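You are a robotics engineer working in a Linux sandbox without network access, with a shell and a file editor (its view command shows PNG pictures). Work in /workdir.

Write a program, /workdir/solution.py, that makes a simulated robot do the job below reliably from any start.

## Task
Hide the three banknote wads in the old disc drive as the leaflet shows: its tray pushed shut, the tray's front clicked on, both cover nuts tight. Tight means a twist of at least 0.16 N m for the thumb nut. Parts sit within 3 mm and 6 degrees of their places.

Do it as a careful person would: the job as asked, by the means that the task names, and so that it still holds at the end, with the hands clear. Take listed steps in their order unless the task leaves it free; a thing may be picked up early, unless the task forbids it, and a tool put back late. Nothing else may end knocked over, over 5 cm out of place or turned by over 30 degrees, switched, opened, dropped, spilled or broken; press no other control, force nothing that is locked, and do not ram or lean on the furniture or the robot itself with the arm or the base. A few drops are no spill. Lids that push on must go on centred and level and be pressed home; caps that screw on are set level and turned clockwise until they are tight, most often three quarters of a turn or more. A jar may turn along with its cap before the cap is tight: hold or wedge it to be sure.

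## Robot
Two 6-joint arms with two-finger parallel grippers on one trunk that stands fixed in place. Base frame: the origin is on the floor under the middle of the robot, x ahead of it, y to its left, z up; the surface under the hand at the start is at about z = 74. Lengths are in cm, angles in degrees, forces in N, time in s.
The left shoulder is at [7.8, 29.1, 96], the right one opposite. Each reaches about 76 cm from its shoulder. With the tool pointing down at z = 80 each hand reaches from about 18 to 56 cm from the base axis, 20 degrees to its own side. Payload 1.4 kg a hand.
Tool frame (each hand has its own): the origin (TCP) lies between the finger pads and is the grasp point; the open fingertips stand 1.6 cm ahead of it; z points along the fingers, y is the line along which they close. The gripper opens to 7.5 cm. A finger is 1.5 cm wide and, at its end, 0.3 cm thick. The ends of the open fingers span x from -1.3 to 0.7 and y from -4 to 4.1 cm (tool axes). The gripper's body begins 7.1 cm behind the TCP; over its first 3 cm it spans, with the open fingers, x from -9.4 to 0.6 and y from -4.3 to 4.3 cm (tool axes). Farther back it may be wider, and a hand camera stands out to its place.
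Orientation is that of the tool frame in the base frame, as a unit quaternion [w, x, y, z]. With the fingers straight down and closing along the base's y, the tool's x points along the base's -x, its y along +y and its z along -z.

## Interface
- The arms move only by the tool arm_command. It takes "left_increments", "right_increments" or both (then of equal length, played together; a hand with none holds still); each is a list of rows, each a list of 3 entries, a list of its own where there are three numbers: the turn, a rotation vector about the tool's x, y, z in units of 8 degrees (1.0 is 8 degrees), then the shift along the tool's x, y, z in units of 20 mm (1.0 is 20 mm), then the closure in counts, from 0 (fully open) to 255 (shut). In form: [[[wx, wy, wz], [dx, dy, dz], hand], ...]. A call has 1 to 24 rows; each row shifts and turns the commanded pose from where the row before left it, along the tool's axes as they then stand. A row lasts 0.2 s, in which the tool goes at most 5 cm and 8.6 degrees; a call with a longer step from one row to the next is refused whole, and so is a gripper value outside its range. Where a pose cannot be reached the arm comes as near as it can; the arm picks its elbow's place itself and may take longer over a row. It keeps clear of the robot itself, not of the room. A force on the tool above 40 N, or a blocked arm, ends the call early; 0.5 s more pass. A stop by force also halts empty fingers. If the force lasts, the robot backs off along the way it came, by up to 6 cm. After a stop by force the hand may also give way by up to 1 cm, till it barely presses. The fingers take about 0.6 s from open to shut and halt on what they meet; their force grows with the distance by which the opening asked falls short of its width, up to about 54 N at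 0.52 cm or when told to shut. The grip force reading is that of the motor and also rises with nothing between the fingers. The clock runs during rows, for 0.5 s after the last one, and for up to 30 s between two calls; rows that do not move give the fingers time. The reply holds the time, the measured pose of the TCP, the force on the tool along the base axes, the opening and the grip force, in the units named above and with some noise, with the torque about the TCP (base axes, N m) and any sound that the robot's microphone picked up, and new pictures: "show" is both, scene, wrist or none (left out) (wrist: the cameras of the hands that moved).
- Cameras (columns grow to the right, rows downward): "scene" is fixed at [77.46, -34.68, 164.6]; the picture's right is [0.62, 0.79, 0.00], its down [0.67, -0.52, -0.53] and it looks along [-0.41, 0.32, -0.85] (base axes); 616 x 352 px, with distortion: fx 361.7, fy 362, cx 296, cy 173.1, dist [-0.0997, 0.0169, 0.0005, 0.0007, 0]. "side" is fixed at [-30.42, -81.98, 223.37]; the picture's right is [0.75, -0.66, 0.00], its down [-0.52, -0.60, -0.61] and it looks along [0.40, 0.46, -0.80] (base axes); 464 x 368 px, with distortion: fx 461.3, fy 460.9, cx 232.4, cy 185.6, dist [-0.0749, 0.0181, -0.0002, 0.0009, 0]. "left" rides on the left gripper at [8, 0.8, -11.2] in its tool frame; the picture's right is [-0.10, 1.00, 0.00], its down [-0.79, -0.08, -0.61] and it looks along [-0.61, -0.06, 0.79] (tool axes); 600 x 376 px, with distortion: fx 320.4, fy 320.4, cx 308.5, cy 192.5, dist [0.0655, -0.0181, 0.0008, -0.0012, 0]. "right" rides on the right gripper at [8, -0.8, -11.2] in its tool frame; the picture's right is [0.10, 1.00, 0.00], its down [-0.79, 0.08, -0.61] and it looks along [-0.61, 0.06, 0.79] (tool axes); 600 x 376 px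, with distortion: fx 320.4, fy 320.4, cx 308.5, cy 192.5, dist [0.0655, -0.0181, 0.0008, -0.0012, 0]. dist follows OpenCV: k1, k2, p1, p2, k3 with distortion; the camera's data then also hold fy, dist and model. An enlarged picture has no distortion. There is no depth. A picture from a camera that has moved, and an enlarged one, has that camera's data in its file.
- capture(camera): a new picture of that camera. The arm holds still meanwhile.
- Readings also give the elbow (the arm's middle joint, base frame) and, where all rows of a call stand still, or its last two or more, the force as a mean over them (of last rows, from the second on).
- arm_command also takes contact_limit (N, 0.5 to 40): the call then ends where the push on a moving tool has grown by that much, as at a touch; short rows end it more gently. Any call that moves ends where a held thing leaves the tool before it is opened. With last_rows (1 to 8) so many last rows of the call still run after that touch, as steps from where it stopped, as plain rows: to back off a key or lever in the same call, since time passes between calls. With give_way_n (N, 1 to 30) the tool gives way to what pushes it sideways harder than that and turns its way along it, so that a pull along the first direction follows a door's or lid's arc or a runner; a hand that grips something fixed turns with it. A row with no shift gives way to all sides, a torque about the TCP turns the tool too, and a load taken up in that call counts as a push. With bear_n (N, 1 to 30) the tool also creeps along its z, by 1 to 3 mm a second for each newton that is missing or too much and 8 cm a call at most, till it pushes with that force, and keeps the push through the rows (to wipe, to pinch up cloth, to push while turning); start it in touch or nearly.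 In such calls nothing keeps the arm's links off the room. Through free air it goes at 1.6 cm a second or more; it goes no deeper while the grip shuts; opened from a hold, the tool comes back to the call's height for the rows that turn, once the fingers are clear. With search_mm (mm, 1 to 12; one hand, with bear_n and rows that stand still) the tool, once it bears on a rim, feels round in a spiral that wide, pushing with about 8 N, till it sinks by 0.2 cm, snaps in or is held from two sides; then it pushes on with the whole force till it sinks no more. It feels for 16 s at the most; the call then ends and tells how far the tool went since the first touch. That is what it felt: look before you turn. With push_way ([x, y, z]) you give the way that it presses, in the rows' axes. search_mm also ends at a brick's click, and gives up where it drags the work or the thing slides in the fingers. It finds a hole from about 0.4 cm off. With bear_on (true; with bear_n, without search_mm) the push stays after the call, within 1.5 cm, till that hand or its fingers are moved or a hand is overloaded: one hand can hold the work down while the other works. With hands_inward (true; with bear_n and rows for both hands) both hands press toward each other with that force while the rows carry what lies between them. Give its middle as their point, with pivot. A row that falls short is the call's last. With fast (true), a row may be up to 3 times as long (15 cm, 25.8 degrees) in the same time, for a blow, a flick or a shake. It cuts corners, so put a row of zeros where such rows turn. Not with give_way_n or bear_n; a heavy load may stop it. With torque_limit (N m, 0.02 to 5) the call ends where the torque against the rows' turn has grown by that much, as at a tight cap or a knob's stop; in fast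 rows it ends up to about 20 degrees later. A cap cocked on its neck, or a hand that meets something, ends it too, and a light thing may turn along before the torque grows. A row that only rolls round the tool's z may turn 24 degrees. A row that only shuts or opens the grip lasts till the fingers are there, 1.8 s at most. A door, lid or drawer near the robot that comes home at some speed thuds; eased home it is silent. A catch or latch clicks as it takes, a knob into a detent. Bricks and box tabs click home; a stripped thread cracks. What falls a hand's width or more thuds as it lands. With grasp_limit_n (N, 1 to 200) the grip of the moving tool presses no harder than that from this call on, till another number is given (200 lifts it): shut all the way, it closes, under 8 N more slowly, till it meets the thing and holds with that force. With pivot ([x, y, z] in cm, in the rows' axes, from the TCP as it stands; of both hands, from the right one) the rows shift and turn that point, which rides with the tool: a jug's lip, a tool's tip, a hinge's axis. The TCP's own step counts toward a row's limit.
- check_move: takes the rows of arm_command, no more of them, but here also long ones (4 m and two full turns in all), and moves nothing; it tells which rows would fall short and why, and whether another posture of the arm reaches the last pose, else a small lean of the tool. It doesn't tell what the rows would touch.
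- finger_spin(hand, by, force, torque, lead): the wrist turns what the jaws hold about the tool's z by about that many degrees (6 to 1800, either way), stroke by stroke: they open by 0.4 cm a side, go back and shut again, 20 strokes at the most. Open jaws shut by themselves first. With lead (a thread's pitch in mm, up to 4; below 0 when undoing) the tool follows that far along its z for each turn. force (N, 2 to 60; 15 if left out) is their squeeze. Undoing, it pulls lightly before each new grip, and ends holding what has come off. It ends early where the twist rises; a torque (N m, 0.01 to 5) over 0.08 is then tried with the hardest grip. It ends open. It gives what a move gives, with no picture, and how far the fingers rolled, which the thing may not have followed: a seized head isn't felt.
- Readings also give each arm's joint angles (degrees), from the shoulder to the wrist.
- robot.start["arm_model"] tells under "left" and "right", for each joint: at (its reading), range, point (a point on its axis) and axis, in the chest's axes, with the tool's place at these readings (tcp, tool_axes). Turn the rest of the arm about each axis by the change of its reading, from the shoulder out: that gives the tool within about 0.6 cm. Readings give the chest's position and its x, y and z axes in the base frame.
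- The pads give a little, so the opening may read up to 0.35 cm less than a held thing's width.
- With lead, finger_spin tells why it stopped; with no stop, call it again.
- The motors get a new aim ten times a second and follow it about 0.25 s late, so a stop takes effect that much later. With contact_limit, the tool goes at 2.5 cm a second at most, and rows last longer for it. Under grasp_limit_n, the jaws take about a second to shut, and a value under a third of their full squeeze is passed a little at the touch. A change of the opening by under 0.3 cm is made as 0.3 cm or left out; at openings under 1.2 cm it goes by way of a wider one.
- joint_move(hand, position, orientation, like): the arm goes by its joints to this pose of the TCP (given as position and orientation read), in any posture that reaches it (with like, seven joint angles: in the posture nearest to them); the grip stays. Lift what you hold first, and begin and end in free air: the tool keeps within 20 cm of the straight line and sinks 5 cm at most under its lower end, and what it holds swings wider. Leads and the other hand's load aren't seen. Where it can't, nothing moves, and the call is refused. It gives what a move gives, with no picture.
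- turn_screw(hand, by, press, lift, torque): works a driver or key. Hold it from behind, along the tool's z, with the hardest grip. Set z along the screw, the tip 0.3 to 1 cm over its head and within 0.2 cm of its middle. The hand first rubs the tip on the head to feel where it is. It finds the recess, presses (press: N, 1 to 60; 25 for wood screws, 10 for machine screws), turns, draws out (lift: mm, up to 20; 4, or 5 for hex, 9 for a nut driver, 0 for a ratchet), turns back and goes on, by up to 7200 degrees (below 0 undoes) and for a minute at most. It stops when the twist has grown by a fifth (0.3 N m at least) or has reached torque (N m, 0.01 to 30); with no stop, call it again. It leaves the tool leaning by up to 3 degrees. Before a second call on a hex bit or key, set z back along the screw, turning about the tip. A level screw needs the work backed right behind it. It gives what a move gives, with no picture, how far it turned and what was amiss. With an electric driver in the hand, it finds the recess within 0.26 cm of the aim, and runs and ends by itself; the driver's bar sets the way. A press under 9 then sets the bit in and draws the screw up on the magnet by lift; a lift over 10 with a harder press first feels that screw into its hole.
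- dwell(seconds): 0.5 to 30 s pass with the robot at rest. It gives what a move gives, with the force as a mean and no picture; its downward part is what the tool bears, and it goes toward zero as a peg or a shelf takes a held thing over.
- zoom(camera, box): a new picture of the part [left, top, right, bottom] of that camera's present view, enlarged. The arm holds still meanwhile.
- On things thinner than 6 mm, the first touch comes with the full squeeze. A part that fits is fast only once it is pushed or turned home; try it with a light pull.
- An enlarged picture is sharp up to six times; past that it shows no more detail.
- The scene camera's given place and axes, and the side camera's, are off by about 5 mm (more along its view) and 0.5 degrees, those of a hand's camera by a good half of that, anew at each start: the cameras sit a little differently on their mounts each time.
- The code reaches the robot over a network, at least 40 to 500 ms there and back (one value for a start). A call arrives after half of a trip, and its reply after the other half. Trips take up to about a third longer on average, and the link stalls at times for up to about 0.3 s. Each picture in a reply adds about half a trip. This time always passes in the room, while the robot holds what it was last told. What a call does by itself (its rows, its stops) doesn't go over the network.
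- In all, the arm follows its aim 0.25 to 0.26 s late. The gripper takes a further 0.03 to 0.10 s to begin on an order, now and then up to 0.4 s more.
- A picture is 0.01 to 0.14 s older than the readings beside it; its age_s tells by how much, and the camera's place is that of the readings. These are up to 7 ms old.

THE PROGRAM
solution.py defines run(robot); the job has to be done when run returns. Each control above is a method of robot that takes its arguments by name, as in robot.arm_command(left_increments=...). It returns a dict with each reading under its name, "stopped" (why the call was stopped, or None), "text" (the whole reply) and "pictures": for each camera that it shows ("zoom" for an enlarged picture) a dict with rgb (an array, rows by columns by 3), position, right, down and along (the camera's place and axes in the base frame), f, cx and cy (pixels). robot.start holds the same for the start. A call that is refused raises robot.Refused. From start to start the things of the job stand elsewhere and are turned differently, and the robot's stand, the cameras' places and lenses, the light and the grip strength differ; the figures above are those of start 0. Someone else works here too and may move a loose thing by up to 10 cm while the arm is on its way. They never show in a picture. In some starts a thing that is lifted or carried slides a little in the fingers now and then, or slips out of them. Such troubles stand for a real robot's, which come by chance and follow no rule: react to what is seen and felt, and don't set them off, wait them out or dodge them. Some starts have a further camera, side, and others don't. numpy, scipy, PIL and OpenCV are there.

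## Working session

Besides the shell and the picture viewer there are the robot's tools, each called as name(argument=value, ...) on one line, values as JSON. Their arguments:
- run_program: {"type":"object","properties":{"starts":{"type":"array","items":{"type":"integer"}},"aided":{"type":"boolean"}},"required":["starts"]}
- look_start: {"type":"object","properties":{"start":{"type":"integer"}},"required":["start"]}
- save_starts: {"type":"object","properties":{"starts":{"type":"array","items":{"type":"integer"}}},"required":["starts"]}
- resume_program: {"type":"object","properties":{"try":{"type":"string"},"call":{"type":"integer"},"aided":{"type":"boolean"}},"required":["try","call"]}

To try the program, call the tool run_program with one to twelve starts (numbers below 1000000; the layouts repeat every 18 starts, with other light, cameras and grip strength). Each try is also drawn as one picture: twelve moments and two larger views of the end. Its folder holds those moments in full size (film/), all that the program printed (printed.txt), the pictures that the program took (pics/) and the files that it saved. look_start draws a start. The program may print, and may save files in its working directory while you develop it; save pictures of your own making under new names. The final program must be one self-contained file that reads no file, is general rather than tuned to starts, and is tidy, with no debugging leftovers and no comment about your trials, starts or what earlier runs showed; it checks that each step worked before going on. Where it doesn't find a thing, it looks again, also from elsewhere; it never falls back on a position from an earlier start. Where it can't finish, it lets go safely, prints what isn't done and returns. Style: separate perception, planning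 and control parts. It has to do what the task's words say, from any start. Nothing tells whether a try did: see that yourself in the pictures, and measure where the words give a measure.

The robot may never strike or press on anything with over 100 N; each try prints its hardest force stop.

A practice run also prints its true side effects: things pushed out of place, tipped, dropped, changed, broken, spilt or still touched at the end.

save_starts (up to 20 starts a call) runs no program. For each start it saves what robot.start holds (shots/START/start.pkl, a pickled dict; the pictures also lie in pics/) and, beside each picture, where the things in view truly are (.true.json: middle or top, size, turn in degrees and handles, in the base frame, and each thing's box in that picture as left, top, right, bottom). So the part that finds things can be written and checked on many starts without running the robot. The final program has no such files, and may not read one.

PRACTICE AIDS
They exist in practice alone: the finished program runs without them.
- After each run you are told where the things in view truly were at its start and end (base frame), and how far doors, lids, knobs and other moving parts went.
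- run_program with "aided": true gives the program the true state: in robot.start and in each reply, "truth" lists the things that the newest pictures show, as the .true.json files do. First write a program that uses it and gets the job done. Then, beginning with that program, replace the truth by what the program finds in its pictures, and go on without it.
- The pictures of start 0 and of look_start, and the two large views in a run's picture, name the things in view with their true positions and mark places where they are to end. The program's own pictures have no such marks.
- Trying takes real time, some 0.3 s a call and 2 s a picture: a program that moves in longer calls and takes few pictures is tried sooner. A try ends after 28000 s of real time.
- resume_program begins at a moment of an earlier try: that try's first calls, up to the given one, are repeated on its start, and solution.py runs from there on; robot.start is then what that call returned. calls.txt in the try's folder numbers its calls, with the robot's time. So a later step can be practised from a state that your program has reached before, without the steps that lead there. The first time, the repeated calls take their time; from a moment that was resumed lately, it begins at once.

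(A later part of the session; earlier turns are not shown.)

```bash
cd /workdir && wc -l src/*.py && cat src/a_base.py src/b_shape.py src/c_models.py
```

```text
   124 src/a_base.py
    99 src/b_shape.py
   163 src/c_models.py
   362 src/d_track.py
    64 src/e_filter.py
   405 src/f_find.py
   268 src/g_plan.py
   229 src/h_arm.py
   547 src/i_job.py
  2261 total
"""Hides three banknote wads in an old disc drive and closes it up, step by step as the leaflet shows.

Parts of this file: geometry, models, perception, planning, control, the job.
Lengths are in cm and angles in degrees. The world frame has its origin on the parts board under the middle of
the drive; y runs from the tray to the studs and z points up.
"""
import itertools

import cv2
import numpy as np
from scipy.spatial import ConvexHull
from scipy.spatial.transform import Rotation


# ======================================================================================================================
# Geometry
# ======================================================================================================================

UP = np.array([0.0, 0.0, 1.0])
DOWN = np.diag([-1.0, 1.0, -1.0])
SIDES = (-1, 1)
CORNERS = list(itertools.product(SIDES, SIDES))


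def turn(x=0.0, y=0.0, z=0.0):
    return cv2.Rodrigues(np.radians([x, y, z]).astype(float))[0]


def turn_vector(R):
    return np.degrees(Rotation.from_matrix(R).as_rotvec())


def pose(p=(0, 0, 0), R=None):
    T = np.eye(4)
    T[:3, 3] = p
    if R is not None:
        T[:3, :3] = R
    return T


def flat_pose(x, y, z, yaw=0.0):
    return pose((x, y, z), turn(z=yaw))


def inverse(T):
    return pose(-T[:3, :3].T @ T[:3, 3], T[:3, :3].T)


def apply(T, points):
    return np.asarray(points, float) @ T[:3, :3].T + T[:3, 3]


def moved(T, twist):
    """T after a small shift and turn along its own axes."""
    return T @ pose(twist[:3], turn(*twist[3:]))


def twist_between(A, B):
    D = inverse(A) @ B
    return np.r_[D[:3, 3], turn_vector(D[:3, :3])]


def shifted(T, by):
    return pose(by) @ T


def raised(T, by):
    return shifted(T, UP * by)


def offset_between(A, B):
    """Shift and turn from A to B along the world's axes."""
    return np.r_[B[:3, 3] - A[:3, 3], turn_vector(B[:3, :3] @ A[:3, :3].T)]


def line(A, B, stride=1.5):
    """Poses on the straight way from A to B, without A."""
    twist = twist_between(A, B)
    count = int(max(np.linalg.norm(twist[:3]), np.linalg.norm(twist[3:]) / 3) / stride) + 1
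    return [moved(A, twist * (k + 1) / count) for k in range(count)]


def unit(v):
    return v / np.maximum(np.linalg.norm(v, axis=-1, keepdims=True), 1e-9)


def wrap(angle, period=360.0):
    return (angle + period / 2) % period - period / 2


def yaw_of(T):
    """Heading of a thing, taken from its y axis."""
    return np.degrees(np.arctan2(-T[0, 1], T[1, 1]))


def tilt_of(T):
    return np.degrees(np.arccos(np.clip(T[2, 2], -1, 1)))


def spread(shift, angle):
    """Covariance of a twist with these standard deviations."""
    return np.diag(np.r_[np.broadcast_to(shift, 3), np.broadcast_to(angle, 3)] ** 2.0)


def adjoint(T):
    """Maps a twist along the axes of T to the same motion along the axes of T's parent."""
    A = np.zeros((6, 6))
    A[:3, :3] = A[3:, 3:] = T[:3, :3]
    A[:3, 3:] = np.radians(np.cross(T[:3, 3], T[:3, :3].T).T)
    return A


def grid(*axes):
    return np.stack(np.meshgrid(*axes, indexing="ij"), -1).reshape(-1, len(axes))


def spiral(number, pitch):
    """The level offset for a try with this number; the tries fill a growing disc evenly."""
    return turn(z=137.5 * number) @ (pitch * np.sqrt(number), 0, 0)


def steps(reach, step):
    count = int(np.ceil(reach / step))
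    return np.arange(-count, count + 1) * step

# ======================================================================================================================
# Models
# ======================================================================================================================

HOLE, BLACK, STEEL, BRIGHT = (8, 8, 8), (36, 37, 38), (135, 138, 142), (200, 203, 206)
BLUE, WOOD, TABLE = (66, 94, 130), (180, 138, 88), (142, 144, 148)
BEIGE, WHITE, BRASS = (172, 168, 160), (215, 212, 200), (120, 92, 32)
GREEN, NOTE_GREEN, NOTE_YELLOW = (42, 112, 70), (165, 195, 125), (225, 222, 160)


class Shape:
    """Coloured boxes and upright cylinders, less upright bores."""

    def __init__(self, boxes=(), cylinders=(), bores=()):
        self.low = np.array([[min(r) for r in b[:3]] for b in boxes], float).reshape(-1, 3)
        self.high = np.array([[max(r) for r in b[:3]] for b in boxes], float).reshape(-1, 3)
        self.cylinders = np.array([(x, y, r, *z) for x, y, r, z, _ in cylinders], float).reshape(-1, 5)
        self.bores = np.array([(x, y, r, *z) for x, y, r, z in bores], float).reshape(-1, 5)
        self.colours = np.array([part[-1] for part in (*boxes, *cylinders)], float)
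        self._sample_edges()
        self.corners = grid(*np.c_[self.points.min(0), self.points.max(0)])

    def _sample_edges(self):
        rows, axes = [], np.eye(3)
        for low, high in zip(self.low, self.high):
            size, middle = high - low, (high + low) / 2
            for along in range(3):
                if size[along] < 0.25:
                    continue
                a, b = (along + 1) % 3, (along + 2) % 3
                count = int(np.clip(np.sqrt(size[along]) * 5 - 1.4, 1, 60) + size[along] / 2)
                for sa, sb, t in itertools.product((-1, 1), (-1, 1), (np.arange(count) + 1) / (count + 1) - 0.5):
                    point = middle + size * (axes[along] * t + (axes[a] * sa + axes[b] * sb) / 2)
                    rows.append((point, axes[along] * size[along] / count, axes[a] * sa, axes[b] * sb))
        for rings, side in ((self.cylinders, 1), (self.bores, -1)):
            for x, y, r, z0, z1 in rings:
                count = int(np.sqrt(r) * 8) * 4
                stride = max(0.2, 2 * np.pi * r / count)
                for angle in np.arange(count) * 2 * np.pi / count:
                    out = np.array([np.cos(angle), np.sin(angle), 0])
                    for z, cap in ((z0, -UP), (z1, UP)):
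                        rows.append(((x, y, z) + out * r, np.cross(UP, out) * stride, out * side, cap))
        self.points, self.strides, self.face_a, self.face_b = (np.array(column, float) for column in zip(*rows))

    def outline(self, eye):
        """Points on the outline of each part as seen from eye, the stride along it and the way out of the part."""
        sight = eye - self.points
        facing_a, facing_b = (sight * self.face_a).sum(1) > 0, (sight * self.face_b).sum(1) > 0
        keep = facing_a != facing_b
        points, strides, outs = [self.points[keep]], [self.strides[keep]], [(self.face_a + self.face_b)[keep]]
        for x, y, r, z0, z1 in self.cylinders:
            toward = eye[:2] - (x, y)
            if z1 - z0 > 0.35 and np.hypot(*toward) > 1.5 * r:
                count = int((z1 - z0) / 0.25)
                for side in (-1, 1):
                    angle = np.arctan2(toward[1], toward[0]) + side * np.arccos(r / np.hypot(*toward))
                    out = np.array([np.cos(angle), np.sin(angle), 0])
                    points.append((x, y, 0) + out * r + np.outer(np.linspace(z0, z1, count + 2)[1:-1], UP))
                    strides.append(np.tile(UP * 0.25, (count, 1)))
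                    outs.append(np.tile(out, (count, 1)))
        return np.vstack(points), np.vstack(strides), np.vstack(outs)

    @staticmethod
    def _through_rings(rings, eye, rays):
        offset, rays = eye[:2] - rings[:, :2], rays.astype(float)
        a = (rays[:, :2] ** 2).sum(1)[:, None] + 1e-12
        b = rays[:, :2] @ offset.T
        square = b * b - a * ((offset ** 2).sum(1) - rings[:, 2] ** 2)
        root = np.sqrt(np.maximum(square, 0))
        z0, z1 = (rings[:, 3] - eye[2]) / rays[:, 2:], (rings[:, 4] - eye[2]) / rays[:, 2:]
        enter = np.maximum((-b - root) / a, np.minimum(z0, z1))
        return np.where(square > 0, enter, np.inf), np.minimum((-b + root) / a, np.maximum(z0, z1))

    def cast(self, eye, rays):
        """Distance to the first surface along each ray, and its colour."""
        rays = np.where(abs(rays) < 1e-7, 1e-7, rays).astype(np.float32)
        enter, leave = -np.inf, np.inf
        for axis in range(3):
            a = np.float32(self.low[:, axis] - eye[axis]) / rays[:, axis, None]
            b = np.float32(self.high[:, axis] - eye[axis]) / rays[:, axis, None]
            enter, leave = np.maximum(enter, np.minimum(a, b)), np.minimum(leave, np.maximum(a, b))
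        rings = self._through_rings(self.cylinders, eye, rays)
        enter, leave = np.hstack([enter, rings[0]]), np.hstack([leave, rings[1]])
        for start, end in zip(*(t.T[:, :, None] for t in self._through_rings(self.bores, eye, rays))):
            enter = np.where((enter > start - 1e-3) & (enter < end), end + 1e-3, enter)
        depth = np.where((enter < leave) & (enter > 0), enter, np.inf)
        return depth.min(1), self.colours[depth.argmin(1)]

    def distance(self, points):
        """Signed distance from each point to the shape, measured along the axes."""
        def to_rings(rings):
            aside = np.linalg.norm(points[:, None, :2] - rings[:, :2], axis=2) - rings[:, 2]
            return np.maximum(aside, np.maximum(rings[:, 3] - points[:, 2:], points[:, 2:] - rings[:, 4]))

        to_boxes = np.maximum(self.low - points[:, None], points[:, None] - self.high).max(2)
        nearest = np.hstack([to_boxes, to_rings(self.cylinders)]).min(1)
        return np.maximum(nearest, -to_rings(self.bores + (0, 0, 0, 0, 9)).min(1, initial=np.inf))


def brackets(y, half, arm, thickness, z, colour):
    """Four corner brackets round a pocket with these half sizes."""
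    boxes = []
    for a, b in CORNERS:
        inner, outer = np.array(half) * (a, b), np.add(half, thickness) * (a, b)
        boxes.append(((inner[0], outer[0]), (y + inner[1] - b * arm, y + outer[1]), z, colour))
        boxes.append(((inner[0] - a * arm, inner[0]), (y + inner[1], y + outer[1]), z, colour))
    return boxes


def wall(x, y):
    return [(x, y, (0, 4.12), STEEL), (x, y, (4.12, 4.14), BRIGHT)]


def wad(height, colour):
    """A stack of notes: shaded sides under a brighter top note."""
    x, y = (-3.24, 3.24), (-2.54, 2.54)
    return Shape([(x, y, (0, height - 0.02), np.multiply(colour, (0.62, 0.72, 0.62))), (x, y, (height - 0.02, height), colour)])


TABLE_TOP, BOARD_THICKNESS, STAND_HEIGHT = 74.0, 0.8, 0.6
BOARD_X, BOARD_Y = (-18.48, 11.48), (-43.0, 37.0)
POCKETS, STUDS, STUD_TOP = (-4.4, 2.6), [(-5.2, 8.7), (5.2, 8.7)], 5.1
THREAD_LENGTH, THREAD_PITCH = 0.6, 0.1
TRAY_TRAVEL, TRAY_MIDDLE, TRAY_FACE = 12.5, -3.12, -10.0

BOARD = Shape([(BOARD_X, BOARD_Y, (-BOARD_THICKNESS, -0.02), WOOD),
               (np.add(BOARD_X, (0.56, -0.56)), np.add(BOARD_Y, (0.56, -0.56)), (-0.1, 0), BLUE),
               *(((a * 7.35, a * 8.15), (b * 7.6, b * 10.05), (0, 0.8), WOOD) for a, b in CORNERS),
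               *(((a * 5.4, a * 8.15), (b * 10.05, b * 10.85), (0, 0.8), WOOD) for a, b in CORNERS)])
DRIVE = Shape([((-7.3, 7.3), (-10, 10), (0, 0.26), STEEL), *wall((-7.3, 7.3), (9.73, 10)),
               *(box for a in SIDES for box in wall((a * 7.03, a * 7.3), (-10, 10))),
               *(((a * 6.23, a * 7.03), (-9.9, 4.2), (2.47, 2.72), BLACK) for a in SIDES),
               *(box for y in POCKETS for box in brackets(y, (3.36, 2.66), 1.2, 0.25, (0.26, 0.81), BLACK))],
              [*((a * 4.8, y, 0.49, (0.26, 1.5), BLACK) for a in SIDES for y in (-7.8, 6.6)),
               (-4.8, 6.6, 0.2, (1.5, 2.0), BLACK), (4.8, -7.8, 0.2, (1.5, 2.0), BLACK),
               *((x, y, 0.68, (0.26, 4.2), BLACK) for x, y in STUDS),
               *((x, y, 0.29, (4.2, STUD_TOP), BRIGHT) for x, y in STUDS)])
TRAY = Shape([((-6.39, 6.39), (TRAY_FACE, 3.77), (2.82, 3.64), BLACK),
              ((-4, 4), (-10.9, TRAY_FACE), (2.84, 3.04), BLACK)],
             [(a * 3.0, -10.55, 0.21, (3.04, 3.85), BLACK) for a in SIDES], [(0, TRAY_MIDDLE, 6.13, (3.0, 3.64))])
TRAY_BED = Shape(brackets(TRAY_MIDDLE, (3.33, 2.62), 0.97, 0.25, (3.05, 3.35), BLACK),
                 [(0, TRAY_MIDDLE, 5.6, (3.02, 3.05), BEIGE)])
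THICK_WAD, SLIM_WAD = wad(1.07, NOTE_GREEN), wad(0.58, NOTE_YELLOW)
CARD = Shape([((-5.6, 5.6), (-8, 8), (0, 0.17), GREEN),
              *(((a * 0.8, a * 2.8), (-a * 3.81, -a * 5.81), (0.17, 0.33), BLACK) for a in SIDES),
              *(((a * 3.53, a * 4.19), (a * 3.04, a * 5.59), (0.17, 0.56), WHITE) for a in SIDES)],
             [(0, 0, 1.4, (0.17, 1.1), GREEN), (0, 0, 1.4, (1.1, 1.12), BRIGHT)],
             [(a * 4.8, -a * 7.2, 0.3, (0, 0.17)) for a in SIDES])
COVER = Shape([((-7.56, 7.56), (-10.12, 10.12), (1.2, 1.4), BEIGE), ((-0.91, 0.91), (-4.04, 4.29), (1.4, 2.58), BLACK),
               *(((a * 7.35, a * 7.56), (-10.12, 10.12), (0, 1.2), BEIGE) for a in SIDES),
               ((-7.56, 7.56), (9.91, 10.12), (0, 1.2), BEIGE)],
              bores=[(x, 8.59, 0.41, (1.2, 1.4)) for x, _ in STUDS])
FRONT = Shape([((0.45, 0.6), (-7.15, 7.15), (-0.76, 0.76), BLACK), ((-0.6, 0.45), (-4.12, 4.12), (-0.4, 0.76), BLACK),
               *(((-0.6, 0.45), (a * 4.12, a * 7.15), (-0.76, 0.76), BLACK) for a in SIDES),
               ((0.6, 0.61), (-6, 6), (-0.11, 0.11), BRIGHT)],
              [(-0.1, a * 3.0, 0.27, z, HOLE) for a in SIDES for z in ((-0.405, -0.4), (0.76, 0.765))])
NUT = Shape(cylinders=[(0, 0, 0.62, (0, 0.4), BRASS), (0, 0, 1.16, (0.4, 1.39), BRASS), (0, 0, 0.33, (1.46, 1.47), BLACK)])
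UPRIGHT, UPSIDE_DOWN = pose((0, 0, 0.76)), pose((0, 0, 0.76), turn(y=180))
FACE_UP, FACE_DOWN = pose((0, 0, 0.6), turn(y=-90)), pose((0, 0, 0.6), turn(y=90))
GROUND = Shape([((-300, 300), (-300, 300), (-1.0, -0.9), BLUE)])

# A finger in tool axes, with y counted outward from its pad: its outline seen from the hand's camera, and
# cross sections given as z, front x, back x and thickness.
FINGER_OUTLINE = np.array([(0.7, 2.42, -5.4), (0.68, 0.74, -1.35), (0.64, 0.27, 1.4), (0.64, 0, 1.4),
                           (-0.46, 0, 1.4), (-1.72, 0, 0.01), (-2.55, 0.06, -0.9), (-4.12, 0.17, -2.7)])
FINGER_SECTIONS = np.array([(1.53, 0.64, -0.46, 0.27), (-1.35, 0.68, -2.95, 0.74), (-5.4, 0.7, -7.2, 2.42),
                            (-7.1, 0.7, -9.4, 3.0)])
HAND_POINTS = np.vstack([grid((-9.4, -4.4, 0.6), (-4.3, 0, 4.3), (-7.1, -10.1)),
                         grid((6.0,), (-3, 0, 3), (-12.5,)), grid((10.0,), (-3, 0, 3), (-9.5, -12.5))])
HAND_OUTLINE = np.vstack([grid((0.6,), (-4, 4), (1.5,)), grid((-8, -4.4, 0.6), (-5.9, 5.9), (-4, -10)),
                          grid((9.6,), (-3, 3), (-10.5, -12.5))])
PAD_MIDDLE, CAMERA_PLACE = np.array([0.0, 0.0, 1.1]), np.array([8.0, 0.0, -11.2])
WIDEST = 7.49


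def finger_points(opening, side, heights):
    """Corners of one finger's cross sections at these places along the tool."""
    front, back, thickness = (np.interp(-heights, -FINGER_SECTIONS[:, 0], column) for column in FINGER_SECTIONS.T[1:])
    return np.vstack([np.c_[back + (front - back) * share, side * (opening / 2 + thickness * out), heights]
                      for share in (0, 0.5, 1) for out in (0, 1)])


def gripper_points(opening):
    heights = np.r_[FINGER_SECTIONS[0, 0] - np.arange(10) * 0.5, -4.2, -5.4]
    return np.vstack([*(finger_points(opening, side, heights) for side in SIDES), HAND_POINTS])


def room_from_trunk(tools):
    """How far a hand at these poses (base frame) stays from the robot's bench and from the arms' columns on it."""
    x, y, z = np.moveaxis(tools[:, :3, :3] @ HAND_OUTLINE.T + tools[:, :3, 3:], 1, 0)
    return np.minimum(np.maximum(x - 17.3, z - 85.5), np.maximum(np.hypot(x - 6, abs(y) - 30) - 6.6, z - 103.3)).min(1)


class Kinematics:
    """One arm: a turning base, three parallel joints and two wrist joints whose axes cross."""

    def __init__(self, model, chest):
        self.used = [k for k, (low, high) in enumerate(model["range"]) if high > low]
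        self.limits = np.array(model["range"])[self.used]
        self.zero = np.array(model["at"])[self.used]
        self.axes = unit(np.array(model["axis"])[self.used]) @ chest[:3, :3].T
        self.points = apply(chest, np.array(model["point"])[self.used])
        self.tool = chest @ pose(model["tcp"], Rotation.from_matrix(np.transpose(model["tool_axes"])).as_matrix())
        straight = np.r_[self.zero[:4], self.limits[4].mean(), self.zero[5]]
        (self.tool, self.axes, self.points), self.zero = self.chain(straight), straight
        self.wrist = self.points[5] + self.axes[5] * ((self.points[4] - self.points[5]) @ self.axes[5])
        self.out = np.cross(self.axes[1], UP)
        links = np.diff(np.vstack([self.points[:4], self.wrist]), axis=0)
        self.links = links @ self.out - 1j * links[:, 2]
        self.straight_elbow = self.zero[2] - np.degrees(np.angle(self.links[2] / self.links[1]))

    def chain(self, joints):
        """The tool's pose, the joints' axes and a point on each, for one posture or an array of them."""
        angles = np.radians(joints - self.zero)
        turns = Rotation.from_rotvec((self.axes * angles[..., None]).reshape(-1, 3)).as_matrix()
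        links = np.zeros((*angles.shape, 4, 4))
        links[..., :3, :3], links[..., 3, 3] = turns.reshape(*angles.shape, 3, 3), 1
        links[..., :3, 3] = self.points - np.einsum("...ij,...j->...i", links[..., :3, :3], self.points)
        for k in range(1, 6):
            links[..., k, :, :] = links[..., k - 1, :, :] @ links[..., k, :, :]
        axes, points = (np.einsum("...ij,...j->...i", links[..., :3, :3], v) for v in (self.axes, self.points))
        return links[..., 5, :, :] @ self.tool, axes, points + links[..., :3, 3]

    def forward(self, joints):
        return self.chain(joints)[0]

    def jacobian(self, joints):
        """The tool's twist, along its own axes, for one degree of each joint."""
        tool, axes, points = self.chain(joints)
        return np.vstack([tool[:3, :3].T @ np.radians(np.cross(axes, tool[:3, 3] - points)).T, tool[:3, :3].T @ axes.T])

    def solve(self, tool, bend=0.0):
        """Joint angles for one tool pose or an array of them. Rather than bend the elbow less, the arm falls short."""
        motion = tool.reshape(-1, 4, 4) @ inverse(self.tool)
        wrist = motion[:, :3, :3] @ self.wrist + motion[:, :3, 3] - self.points[0]
        base = np.arctan2(wrist @ np.cross(self.axes[0], self.out), wrist @ self.out)
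        frame = self.axes[[4, 1, 5]]
        rest = Rotation.from_rotvec(-base[:, None] * self.axes[0]).as_matrix() @ motion[:, :3, :3]
        pitch, swing, roll = Rotation.from_matrix(frame @ rest @ frame.T).as_euler("YXZ").T
        offset, upper, fore, hand = self.links
        span = np.hypot(wrist[:, 0], wrist[:, 1]) - 1j * wrist[:, 2] - offset - hand * np.exp(1j * pitch)
        cosine = (abs(span) ** 2 - abs(upper) ** 2 - abs(fore) ** 2) / (2 * abs(upper * fore))
        elbow = np.arccos(np.clip(cosine, -1, np.cos(np.radians(bend)))) - np.angle(fore / upper)
        shoulder = np.angle(span / (upper + fore * np.exp(1j * elbow)))
        joints = self.zero + np.degrees(np.c_[base, shoulder, elbow, pitch - shoulder - elbow, swing, roll])
        middle = self.limits.mean(1)
        return (middle + wrap(joints - middle)).reshape(*tool.shape[:-2], 6)

    def room(self, joints):
        """How far, in degrees, the postures are from each joint's limit or from a straight elbow."""
        low = np.where(np.arange(6) == 2, self.straight_elbow + 14, self.limits[:, 0])
        return np.minimum(joints - low, self.limits[:, 1] - joints)

    def weight_torques(self, joints):
        """Rough torques (N m) of the links' weights about the joints."""
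        tool, axes, points = self.chain(joints)
        masses = ((1, 1.2, points[..., 1:3, :].mean(-2)), (2, 1.0, points[..., 2:4, :].mean(-2)),
                  (3, 0.4, points[..., 3, :]), (5, 1.0, tool[..., :3, :] @ (-4.4, 0, -13, 1)))
        return sum(0.0981 * mass * (np.cross(centre[..., None, :] - points, -UP) * axes).sum(-1) * (np.arange(6) <= link)
                   for link, mass, centre in masses)
```

```bash
cd /workdir && cat src/d_track.py src/e_filter.py
```

```text
# ======================================================================================================================
# Perception
# ======================================================================================================================

class Body:
    """A shape with a pose, in the world or (when held) in the hand. With a spread, a fit may move it."""

    def __init__(self, shape, place=None, spread=None, held=False):
        self.shape, self.spread, self.held = shape, spread, held
        self.pose = np.eye(4) if place is None else place
        self.match, self.seen, self.doubt = 0.0, 0.0, spread

    @property
    def evidence(self):
        return (self.match - 0.45) * self.seen

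    def corners(self):
        return apply(self.pose, self.shape.corners)

    def edges(self, view, scene):
        """The outline points that the view should show, with the colour step expected across each."""
        to_camera = view.to_camera(self)
        points, strides, outs = self.shape.outline(inverse(to_camera)[:3, 3])
        local = apply(to_camera, points)
        shown = (local[:, 2] > 3) & view.shows(view.pixels(local))
        local, points, strides, outs = local[shown], points[shown], strides[shown], outs[shown]
        rays = unit(local)
        across = unit(np.cross(rays, strides @ to_camera[:3, :3].T))
        across *= np.sign((across * (outs @ to_camera[:3, :3].T)).sum(1, keepdims=True))
        probes = [rays + across * offset / view.focal[0] for offset in (-0.01, -1.3, 1.3)]
        depth, colour = view.cast(scene, unit(np.vstack(probes)), self)
        on_edge, inside, outside = colour.reshape(3, -1, 3)
        contrast = (outside - inside) / (outside + inside + 30)
        keep = abs(depth[:len(rays)] + view.FAVOUR - np.linalg.norm(local, axis=1)) < 0.12
        keep &= (np.linalg.norm(contrast, axis=1) > 0.13) & (abs(on_edge - inside).sum(1) < 1)
        grey = contrast.mean(1, keepdims=True)
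        hue = np.linalg.norm(contrast - grey, axis=1, keepdims=True)
        coloured = hue > 0.7 * abs(grey)
        contrast = unit(np.stack([contrast - 0.85 * grey * coloured, contrast - grey * (~coloured & (hue > 0.13))], 1))
        if self.shape is NUT:
            contrast[np.isfinite(view.cast([self], unit(probes[2]))[0])] = unit(np.outer(SIDES[::-1], np.ones(3)))
        return Edges(self, points[keep], strides[keep], outs[keep], contrast[keep])


class Fingers(Body):
    """The two dark fingers, as the camera of their own hand sees them."""

    def __init__(self, opening, spread):
        super().__init__(None, None, spread, held=True)
        self.opening = opening

    def edges(self, view, scene):
        points, strides, outs = [], [], []
        for side in SIDES:
            outline = (FINGER_OUTLINE + (0, self.opening / 2, 0)) * (1, side, 1)
            for start, end in zip(outline, outline[1:]):
                count = max(1, int(np.linalg.norm(end - start) / 0.2))
                for share in (np.arange(count) + 0.5) / count:
                    points.append(start + (end - start) * share)
                    strides.append((end - start) / count * 2)
                    outs.append(side * unit(np.cross(points[-1] - view.mount[:3, 3], end - start)))
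        return Edges(self, np.array(points), np.array(strides), np.array(outs), unit(np.ones((len(points), 2, 3))))


class View:
    """One picture, freed of distortion, and the pose of what carries the camera."""

    FAVOUR = 0.15

    def __init__(self, picture, carrier, mount=None):
        self.focal = np.array([picture["f"], picture.get("fy", picture["f"])])
        self.centre = np.array([picture["cx"], picture["cy"]])
        self.rgb = picture["rgb"].astype(np.float32)
        self.usable = np.ones(self.rgb.shape[:2], np.uint8)
        if picture.get("dist") is not None:
            lens = np.array([[self.focal[0], 0, self.centre[0]], [0, self.focal[1], self.centre[1]], [0, 0, 1]])
            source = cv2.initUndistortRectifyMap(lens, np.array(picture["dist"]), None, lens,
                                                 self.usable.shape[::-1], cv2.CV_32FC1)
            self.rgb = cv2.remap(self.rgb, *source, cv2.INTER_CUBIC, borderMode=cv2.BORDER_REPLICATE)
            self.usable = cv2.erode(cv2.remap(self.usable, *source, cv2.INTER_NEAREST), np.ones((5, 5)))
        self.smooth = cv2.GaussianBlur(np.maximum(self.rgb, 0), (0, 0), 0.7)
        self.carrier, self.mount = carrier, np.eye(4) if mount is None else mount
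        self.doubt, self.maps, self.smaller = None, None, {}

    @property
    def camera(self):
        return self.carrier @ self.mount

    def reduced(self, factor):
        """The same view with fewer pixels."""
        if factor <= 1:
            return self
        if factor not in self.smaller:
            height, width = np.array(self.usable.shape) // factor
            rgb, usable = (cv2.resize(image[:height * factor, :width * factor], (width, height),
                                      interpolation=cv2.INTER_AREA) for image in (self.rgb, self.usable))
            (f, fy), (cx, cy) = self.focal / factor, (self.centre + 0.5) / factor - 0.5
            self.smaller[factor] = View({"rgb": rgb, "f": f, "fy": fy, "cx": cx, "cy": cy}, self.carrier, self.mount)
            self.smaller[factor].usable = usable
        self.smaller[factor].carrier = self.carrier
        return self.smaller[factor]

    def pixels(self, local):
        return np.clip(local[..., :2] / np.maximum(local[..., 2:], 1e-3), -3, 3) * self.focal + self.centre

    def to_camera(self, body):
        return inverse(self.mount if body.held else self.camera) @ body.pose

    def sample(self, pixels):
        return cv2.remap(self.smooth, pixels.astype(np.float32), None, cv2.INTER_LINEAR)

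    def shows(self, pixels):
        column, row = np.round(pixels[..., 0]).astype(int), np.round(pixels[..., 1]).astype(int)
        height, width = self.usable.shape
        inside = (column > 1) & (column < width - 2) & (row > 1) & (row < height - 2)
        return inside & (self.usable[row * inside, column * inside] > 0)

    def share_shown(self, body):
        return self.shows(self.pixels(apply(self.to_camera(body), body.shape.points))).mean()

    def hull(self, local, margin=0.0):
        """A mask of the hull of these points (camera axes)."""
        mask, local = np.zeros_like(self.usable), local[local[:, 2] > 0.3]
        if len(local) > 2:
            outline = cv2.convexHull(np.round(self.pixels(local)).astype(np.int32))
            cv2.fillConvexPoly(mask, outline, 1)
            cv2.polylines(mask, [outline], True, 1, max(1, int(2 * margin * self.focal[0] / 320)))
        return mask

    def likeness(self, earlier, body):
        """How well the fine detail on a held body agrees with that in an earlier view of the same camera."""
        mask = self.hull(apply(self.to_camera(body), body.shape.points)) & self.usable & earlier.usable
        mask = cv2.erode(mask, np.ones((9, 9))) > 0
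        now, before = (unit((cv2.GaussianBlur(image, (0, 0), 0.8) - cv2.GaussianBlur(image, (0, 0), 2.0))[mask].ravel())
                       for image in (np.log(self.smooth + 8), np.log(earlier.smooth + 8)))
        return now @ before

    def hide(self, local, margin):
        self.usable[self.hull(local, margin) > 0] = 0

    def hide_fingers(self, to_camera, opening, margin):
        for side, k in itertools.product(SIDES, range(len(FINGER_SECTIONS) - 1)):
            self.hide(apply(to_camera, finger_points(opening, side, FINGER_SECTIONS[k:k + 2, 0])), margin)

    def hide_gripper(self, opening):
        self.hide_fingers(inverse(self.mount), opening, 2.5)
        self.hide(apply(inverse(self.mount), grid((-9.4, 0.6), (-9, 9), (-5.8, -12))), 2.5)

    def hide_other_hand(self, tool, opening):
        self.hide_fingers(inverse(self.camera) @ tool, opening, 8)
        self.hide(apply(inverse(self.camera) @ tool, grid(np.linspace(-9.4, 0.6, 5), (-5, 0, 5), np.linspace(-6, -30, 7))), 8)

    def cast(self, bodies, rays, favoured=None):
        """Depth and colour along each ray. A favoured body shows even where it has sunk a little into another."""
        depth, colour = np.full(len(rays), np.inf), np.tile(np.array(TABLE, float), (len(rays), 1))
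        for body in bodies:
            back = inverse(self.to_camera(body))
            distance, found = body.shape.cast(back[:3, 3], rays @ back[:3, :3].T)
            distance = distance - self.FAVOUR * (body is favoured)
            nearer = distance < depth
            depth[nearer], colour[nearer] = distance[nearer], found[nearer]
        return depth, colour

    def colours(self, body, points, scene):
        """The colours at these points of a body, and which of the points can be seen."""
        local = apply(self.to_camera(body), points)
        pixels = self.pixels(local)
        free = self.cast(scene, unit(local))[0] > np.linalg.norm(local, axis=1) - 0.15
        return self.sample(pixels[None])[0], self.shows(pixels) & free

    def scan(self, edges, shifts):
        """How well the edges fit, at a coarse scale, after each of these shifts (camera axes)."""
        self.maps = self.maps or EdgeMaps(self)
        total, weights = np.zeros(len(shifts), np.float32), 5.0
        for e in edges:
            _, normals, weight = e.in_picture(self)
            for k, point in enumerate(apply(self.to_camera(e.body), e.points)):
                total += self.maps.strength(self.pixels(point + shifts), normals[k], e.contrast[k, 0]) * weight[k]
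            weights += weight.sum()
        return total / weights


class EdgeMaps:
    """For each direction and colour step, how strong an edge lies near each place of a view."""

    CELL, UNSEEN = 3, 0.08

    def __init__(self, view):
        self.usable, self.maps = view.usable > 0, {}
        level = cv2.blur(view.smooth, (7, 7)) + 15
        self.slopes = [cv2.Sobel(view.smooth, cv2.CV_32F, *way) / 4 / level for way in ((1, 0), (0, 1))]

    def strength(self, pixels, normal, contrast):
        key = (round(np.arctan2(normal[1], normal[0]) * 8 / np.pi) % 16, *np.round(contrast * 2.2))
        if key not in self.maps:
            gx, gy = (cv2.transform(slope, np.float32([unit(np.array(key[1:]))])) for slope in self.slopes)
            c, s = np.float32([np.cos(key[0] * np.pi / 8), np.sin(key[0] * np.pi / 8)])
            strength = np.maximum(gx * c + gy * s - 1.5 * abs(gy * c - gx * s) - 0.03, 0)
            strength = np.where(self.usable, strength / (strength + 0.12), np.float32(self.UNSEEN))
            strength = cv2.blur(cv2.dilate(strength, np.ones((self.CELL, self.CELL))), (self.CELL, self.CELL))
            self.maps[key] = np.pad(strength[1::self.CELL, 1::self.CELL], 1, constant_values=self.UNSEEN)
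        coarse = self.maps[key]
        cells = np.clip((pixels + 0.5) / self.CELL + 1, 0, np.subtract(coarse.shape[::-1], 1)).astype(int)
        return coarse[cells[:, 1], cells[:, 0]]


class Edges:
    """Outline points of a body, each with the stride to the next, the way out and the colour step that way.

    Two steps are given for each, since shade and the gleam of metal may turn the brightness round.
    """

    def __init__(self, body, points, strides, outs, contrast):
        self.body, self.points, self.strides, self.outs, self.contrast = body, points, strides, outs, contrast

    def thinned(self, count):
        keep = slice(None, None, len(self.points) // count + 1)
        return Edges(self.body, self.points[keep], self.strides[keep] * keep.step, self.outs[keep], self.contrast[keep])

    def in_picture(self, view):
        """Pixels, outward normals and weights of the points."""
        to_camera = view.to_camera(self.body)
        pixels = view.pixels(apply(to_camera, self.points))
        along = (view.pixels(apply(to_camera, self.points + self.strides * 0.1)) - pixels) * 10
        normals = unit(along[:, ::-1] * (1, -1))
        out = view.pixels(apply(to_camera, self.points + self.outs * 0.01)) - pixels
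        normals *= np.where((out * normals).sum(1, keepdims=True) < 0, -1, 1)
        return pixels, normals, np.minimum(1.0, np.linalg.norm(along, axis=1) / 6)

    def search(self, view, reach):
        """Finds the edge across each point. Returns the found pixels, the normals and a weight for each."""
        pixels, normals, weights = self.in_picture(view)
        if not len(pixels):
            return pixels, normals, weights
        span = np.arange(-int(2 * reach) - 3, int(2 * reach) + 4)
        line = pixels[:, None] + normals[:, None] * span[:, None]
        sideways = normals[:, None, ::-1] * (1.2, -1.2)
        profile = sum(view.sample(line + sideways * k) for k in (-1, 0, 1)) / 3
        level = cv2.blur(profile, (9, 1), borderType=cv2.BORDER_REPLICATE)[:, 1:-1] + 15
        slope = (profile[:, 2:] - profile[:, :-2]) * view.shows(line)[:, 1:-1, None]
        sharp = (slope @ self.contrast.transpose(0, 2, 1)).max(2)
        strength = (slope / level @ self.contrast.transpose(0, 2, 1)).max(2)[:, 1:-1]
        left, middle, right = sharp[:, :-2], sharp[:, 1:-1], sharp[:, 2:]
        peak = (middle >= left) & (middle > right) & (strength > 0.05) & (middle > 4)
        score = peak * strength / (strength * peak + 0.25) * np.exp(-0.5 * (span[2:-2] / reach) ** 2)
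        best = (np.arange(len(pixels)), score.argmax(1))
        offset = span[2:-2][best[1]] + (right - left)[best] / np.maximum(2 * (2 * middle - left - right)[best], 1e-6)
        found = peak[best] * np.minimum(1.0, strength[best] / 0.2)
        return pixels + normals * (offset * peak[best])[:, None], normals, weights * found


def track(view, bodies, carrier_spread, reaches=(8, 5, 3, 2, 1.5), others=(), expected=None):
    """Fits the camera's carrier and all movable bodies to the edges in a view; others only hide things.

    expected holds the poses that the spreads refer to, carrier first, if the fit is to begin elsewhere.
    """
    scene = [body for body in (*bodies, *others) if body.shape is not None]
    movable = [body for body in bodies if body.spread is not None]
    expected = expected or [view.carrier] + [body.pose for body in movable]
    weights = [np.linalg.inv(s) for s in [carrier_spread] + [body.spread for body in movable]]
    size = 6 * len(expected)
    for number, reach in enumerate(reaches):
        if number % 2 == 0:
            edges = [body.edges(view, scene) for body in bodies]
        found = [e.search(view, reach) for e in edges]
        for softness in (1.0, 0.6, 0.4):
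            H, g = np.zeros((size, size)), np.zeros(size)
            for k, now in enumerate([view.carrier] + [body.pose for body in movable]):
                H[6 * k:6 * k + 6, 6 * k:6 * k + 6] = weights[k]
                g[6 * k:6 * k + 6] = weights[k] @ twist_between(now, expected[k])
            for e, (targets, normals, weight) in zip(edges, found):
                to_camera = view.to_camera(e.body)
                local = apply(to_camera, e.points)
                miss = ((targets - view.pixels(local)) * normals).sum(1)
                pull = normals * view.focal / local[:, 2:]
                pull = np.c_[pull, -(pull * local[:, :2]).sum(1) / local[:, 2]]
                in_camera = np.c_[pull, np.radians(np.cross(local, pull))]
                J = np.zeros((len(miss), size))
                if not e.body.held:
                    J[:, :6] = -in_camera @ adjoint(inverse(view.mount))
                if e.body.spread is not None:
                    k = 6 * movable.index(e.body) + 6
                    J[:, k:k + 6] = in_camera @ adjoint(to_camera)
                weight = weight / (1 + (miss / (reach * softness)) ** 2) ** 2 / (1.0 + 0.4 * reach) ** 2
                H += J.T @ (J * weight[:, None])
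                g += J.T @ (miss * weight)
            step = np.linalg.solve(H, g)
            view.carrier = moved(view.carrier, step[:6])
            for k, body in enumerate(movable, 1):
                body.pose = moved(body.pose, step[6 * k:6 * k + 6])
    doubt = np.linalg.inv(H)
    view.doubt = doubt[:6, :6]
    for k, body in enumerate(movable, 1):
        body.doubt = doubt[6 * k:6 * k + 6, 6 * k:6 * k + 6]
    for e, (targets, normals, weight) in zip(edges, found):
        pixels, _, full = e.in_picture(view)
        close = np.exp(-0.5 * (((targets - pixels) * normals).sum(1) / (0.6 + view.focal[0] / 800)) ** 2)
        e.body.seen = full.sum()
        e.body.match = (weight * close).sum() / (full.sum() + 2)
    return overall_match(bodies)


def overall_match(bodies):
    return sum(body.match * body.seen for body in bodies) / (sum(body.seen for body in bodies) + 5)


def peaks(scores, places, count, apart):
    """Indices of the best scores whose places lie apart from each other."""
    found, scores = [], np.array(scores, float)
    while len(found) < count and scores.max() > 0:
        found.append(scores.argmax())
        scores[np.linalg.norm(places - places[found[-1]], axis=1) < apart] = 0
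    return found


def register(view, bodies, carrier_spread, reach, turns, others=(), heights=(-0.6, 0.6), coarse=1, tries=4):
    """Like track, for a camera whose pose is only roughly known: searches over turns and shifts first."""
    prior, places = view.carrier, [body.pose for body in bodies]
    expected = [prior] + [body.pose for body in bodies if body.spread is not None]
    small = view.reduced(coarse)
    edges = [body.edges(small, [*bodies, *others]) for body in bodies if not body.held]
    points = np.vstack([apply(e.body.pose, e.points) for e in edges])
    if len(points) < 10:
        return 0.0
    middle = np.median(points, axis=0)
    step = 3 * np.linalg.norm(middle - view.camera[:3, 3]) / small.focal[0]
    shifts = grid(steps(reach, step), steps(reach, step), heights)
    guesses = []
    for angle in turns:
        small.carrier = pose(middle, turn(z=angle)) @ pose(-middle) @ prior
        scores = small.scan(edges, -shifts @ small.camera[:3, :3])
        guesses += [(scores[k], shifted(small.carrier, shifts[k])) for k in peaks(scores, shifts[:, :2], 2, 2.5 * step)]

    def fit(on, guess, reaches):
        on.carrier = guess
        for body, place in zip(bodies, places):
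            body.pose = place
        return track(on, bodies, carrier_spread, reaches, others, expected), on.carrier

    fits = [fit(small, guess, (7, 5, 3, 2)) for _, guess in sorted(guesses, key=lambda g: -g[0])[:tries]]
    return fit(view, max(fits, key=lambda f: f[0])[1], (5, 3, 2, 1.5))[0]


def camera_pose(picture):
    axes = np.c_[picture["right"], picture["down"], picture["along"]]
    return pose(picture["position"], Rotation.from_matrix(axes).as_matrix())


def find_mount(picture, mount, opening):
    """The camera's true place on the hand, from where it sees the fingers, and how well they match."""
    view = View(picture, np.eye(4), mount)
    fingers = Fingers(opening, spread(0.5, 0.35))
    shifts = grid(steps(1.1, 0.1), steps(1.1, 0.1), steps(1.4, 0.2))
    scores = view.scan([fingers.edges(view, [])], shifts)
    fits = []
    for k in peaks(scores, shifts, 3, 0.35):
        fingers.pose = pose(mount[:3, :3] @ shifts[k])
        match = track(view, [fingers], spread(1, 1), (5, 3, 2, 1.5), expected=[view.carrier, np.eye(4)])
        fits.append((inverse(fingers.pose) @ mount, match))
    return max(fits, key=lambda f: f[1])


class PoseFilter:
    """Learns from the pictures where a hand truly is, given what its motors read.

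    The state holds the base's place in the world, a twist at the tool, and for each joint an offset, a gain,
    a sag under weight, a play, and a leftover that is forgotten as the arm moves on.
    """

    SPREAD = np.concatenate([(1.2, 1.2, 0.2, 0.1, 0.1, 1.0), (0.08, 0.08, 0.08, 0.25, 0.25, 0.25),
                             (1.5, 2, 2, 2.5, 2.5, 2.5), [0.7] * 6, (0.01, 0.15, 0.25, 0.5, 0.5, 0.5),
                             [0.12] * 6, (0.12, 0.12, 0.15, 0.25, 0.25, 0.25)])
    USUAL = np.array([0.0, 45, 80, 50, 90, 0])
    MEMORY = 40.0
    NOISE = spread(0.015, 0.06)

    def __init__(self, kinematics, base):
        self.kinematics, self.base = kinematics, base
        self.state, self.doubt = np.zeros(len(self.SPREAD)), np.diag(self.SPREAD ** 2)
        self.last = self.USUAL

    def _terms(self, joints, lean):
        kept = np.exp(-np.linalg.norm(joints - self.last, axis=-1, keepdims=True) / self.MEMORY)
        terms = (1.0, (joints - self.USUAL) / 57, self.kinematics.weight_torques(joints), lean, kept)
        return np.stack(np.broadcast_arrays(*terms), -2)

    def _errors(self, joints, lean):
        return (self._terms(joints, lean) * self.state[12:].reshape(-1, 6)).sum(-2)

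    def tool(self, joints, lean=0.0):
        """The tool's true pose in the world. lean tells which way each joint last moved."""
        in_base = self.kinematics.forward(joints + self._errors(joints, lean))
        return moved(self.base, self.state[:6]) @ in_base @ moved(np.eye(4), self.state[6:12])

    def joints(self, tool, lean=0.0):
        """The readings at which the tool truly has this pose."""
        in_base = inverse(moved(self.base, self.state[:6])) @ tool @ inverse(moved(np.eye(4), self.state[6:12]))
        true = self.kinematics.solve(in_base)
        return true - self._errors(true - self._errors(true, lean), lean)

    def expect(self, joints, lean):
        """Moves the filter on to this posture. Returns the tool's pose and its covariance."""
        kept = np.r_[np.ones(len(self.state) - 6), self._terms(joints, lean)[-1]]
        self.state = self.state * kept
        self.doubt = self.doubt * np.outer(kept, kept) + np.diag((1 - kept ** 2) * self.SPREAD ** 2)
        self.last = joints
        true = joints + self._errors(joints, lean)
        J = self.kinematics.jacobian(true)
        self.H = np.hstack([adjoint(inverse(self.kinematics.forward(true))), np.eye(6),
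                            *(J * term for term in self._terms(joints, lean))])
        self.expected = self.tool(joints, lean), self.H @ self.doubt @ self.H.T + self.NOISE
        return self.expected

    def follow_board(self, motion, shift, yaw):
        """Takes in that the world has moved by about this much."""
        self.base = inverse(motion) @ self.base
        self.doubt[:6, :6] += spread((shift, shift, 0), (0, 0, yaw))

    def learn(self, tool, doubt):
        """Takes in the pose and covariance that a picture made of the expected ones."""
        expected, prior = self.expected
        gain = self.doubt @ self.H.T @ np.linalg.inv(prior)
        self.state = self.state + gain @ twist_between(expected, tool)
        self.doubt = self.doubt - gain @ (prior - doubt) @ gain.T
```

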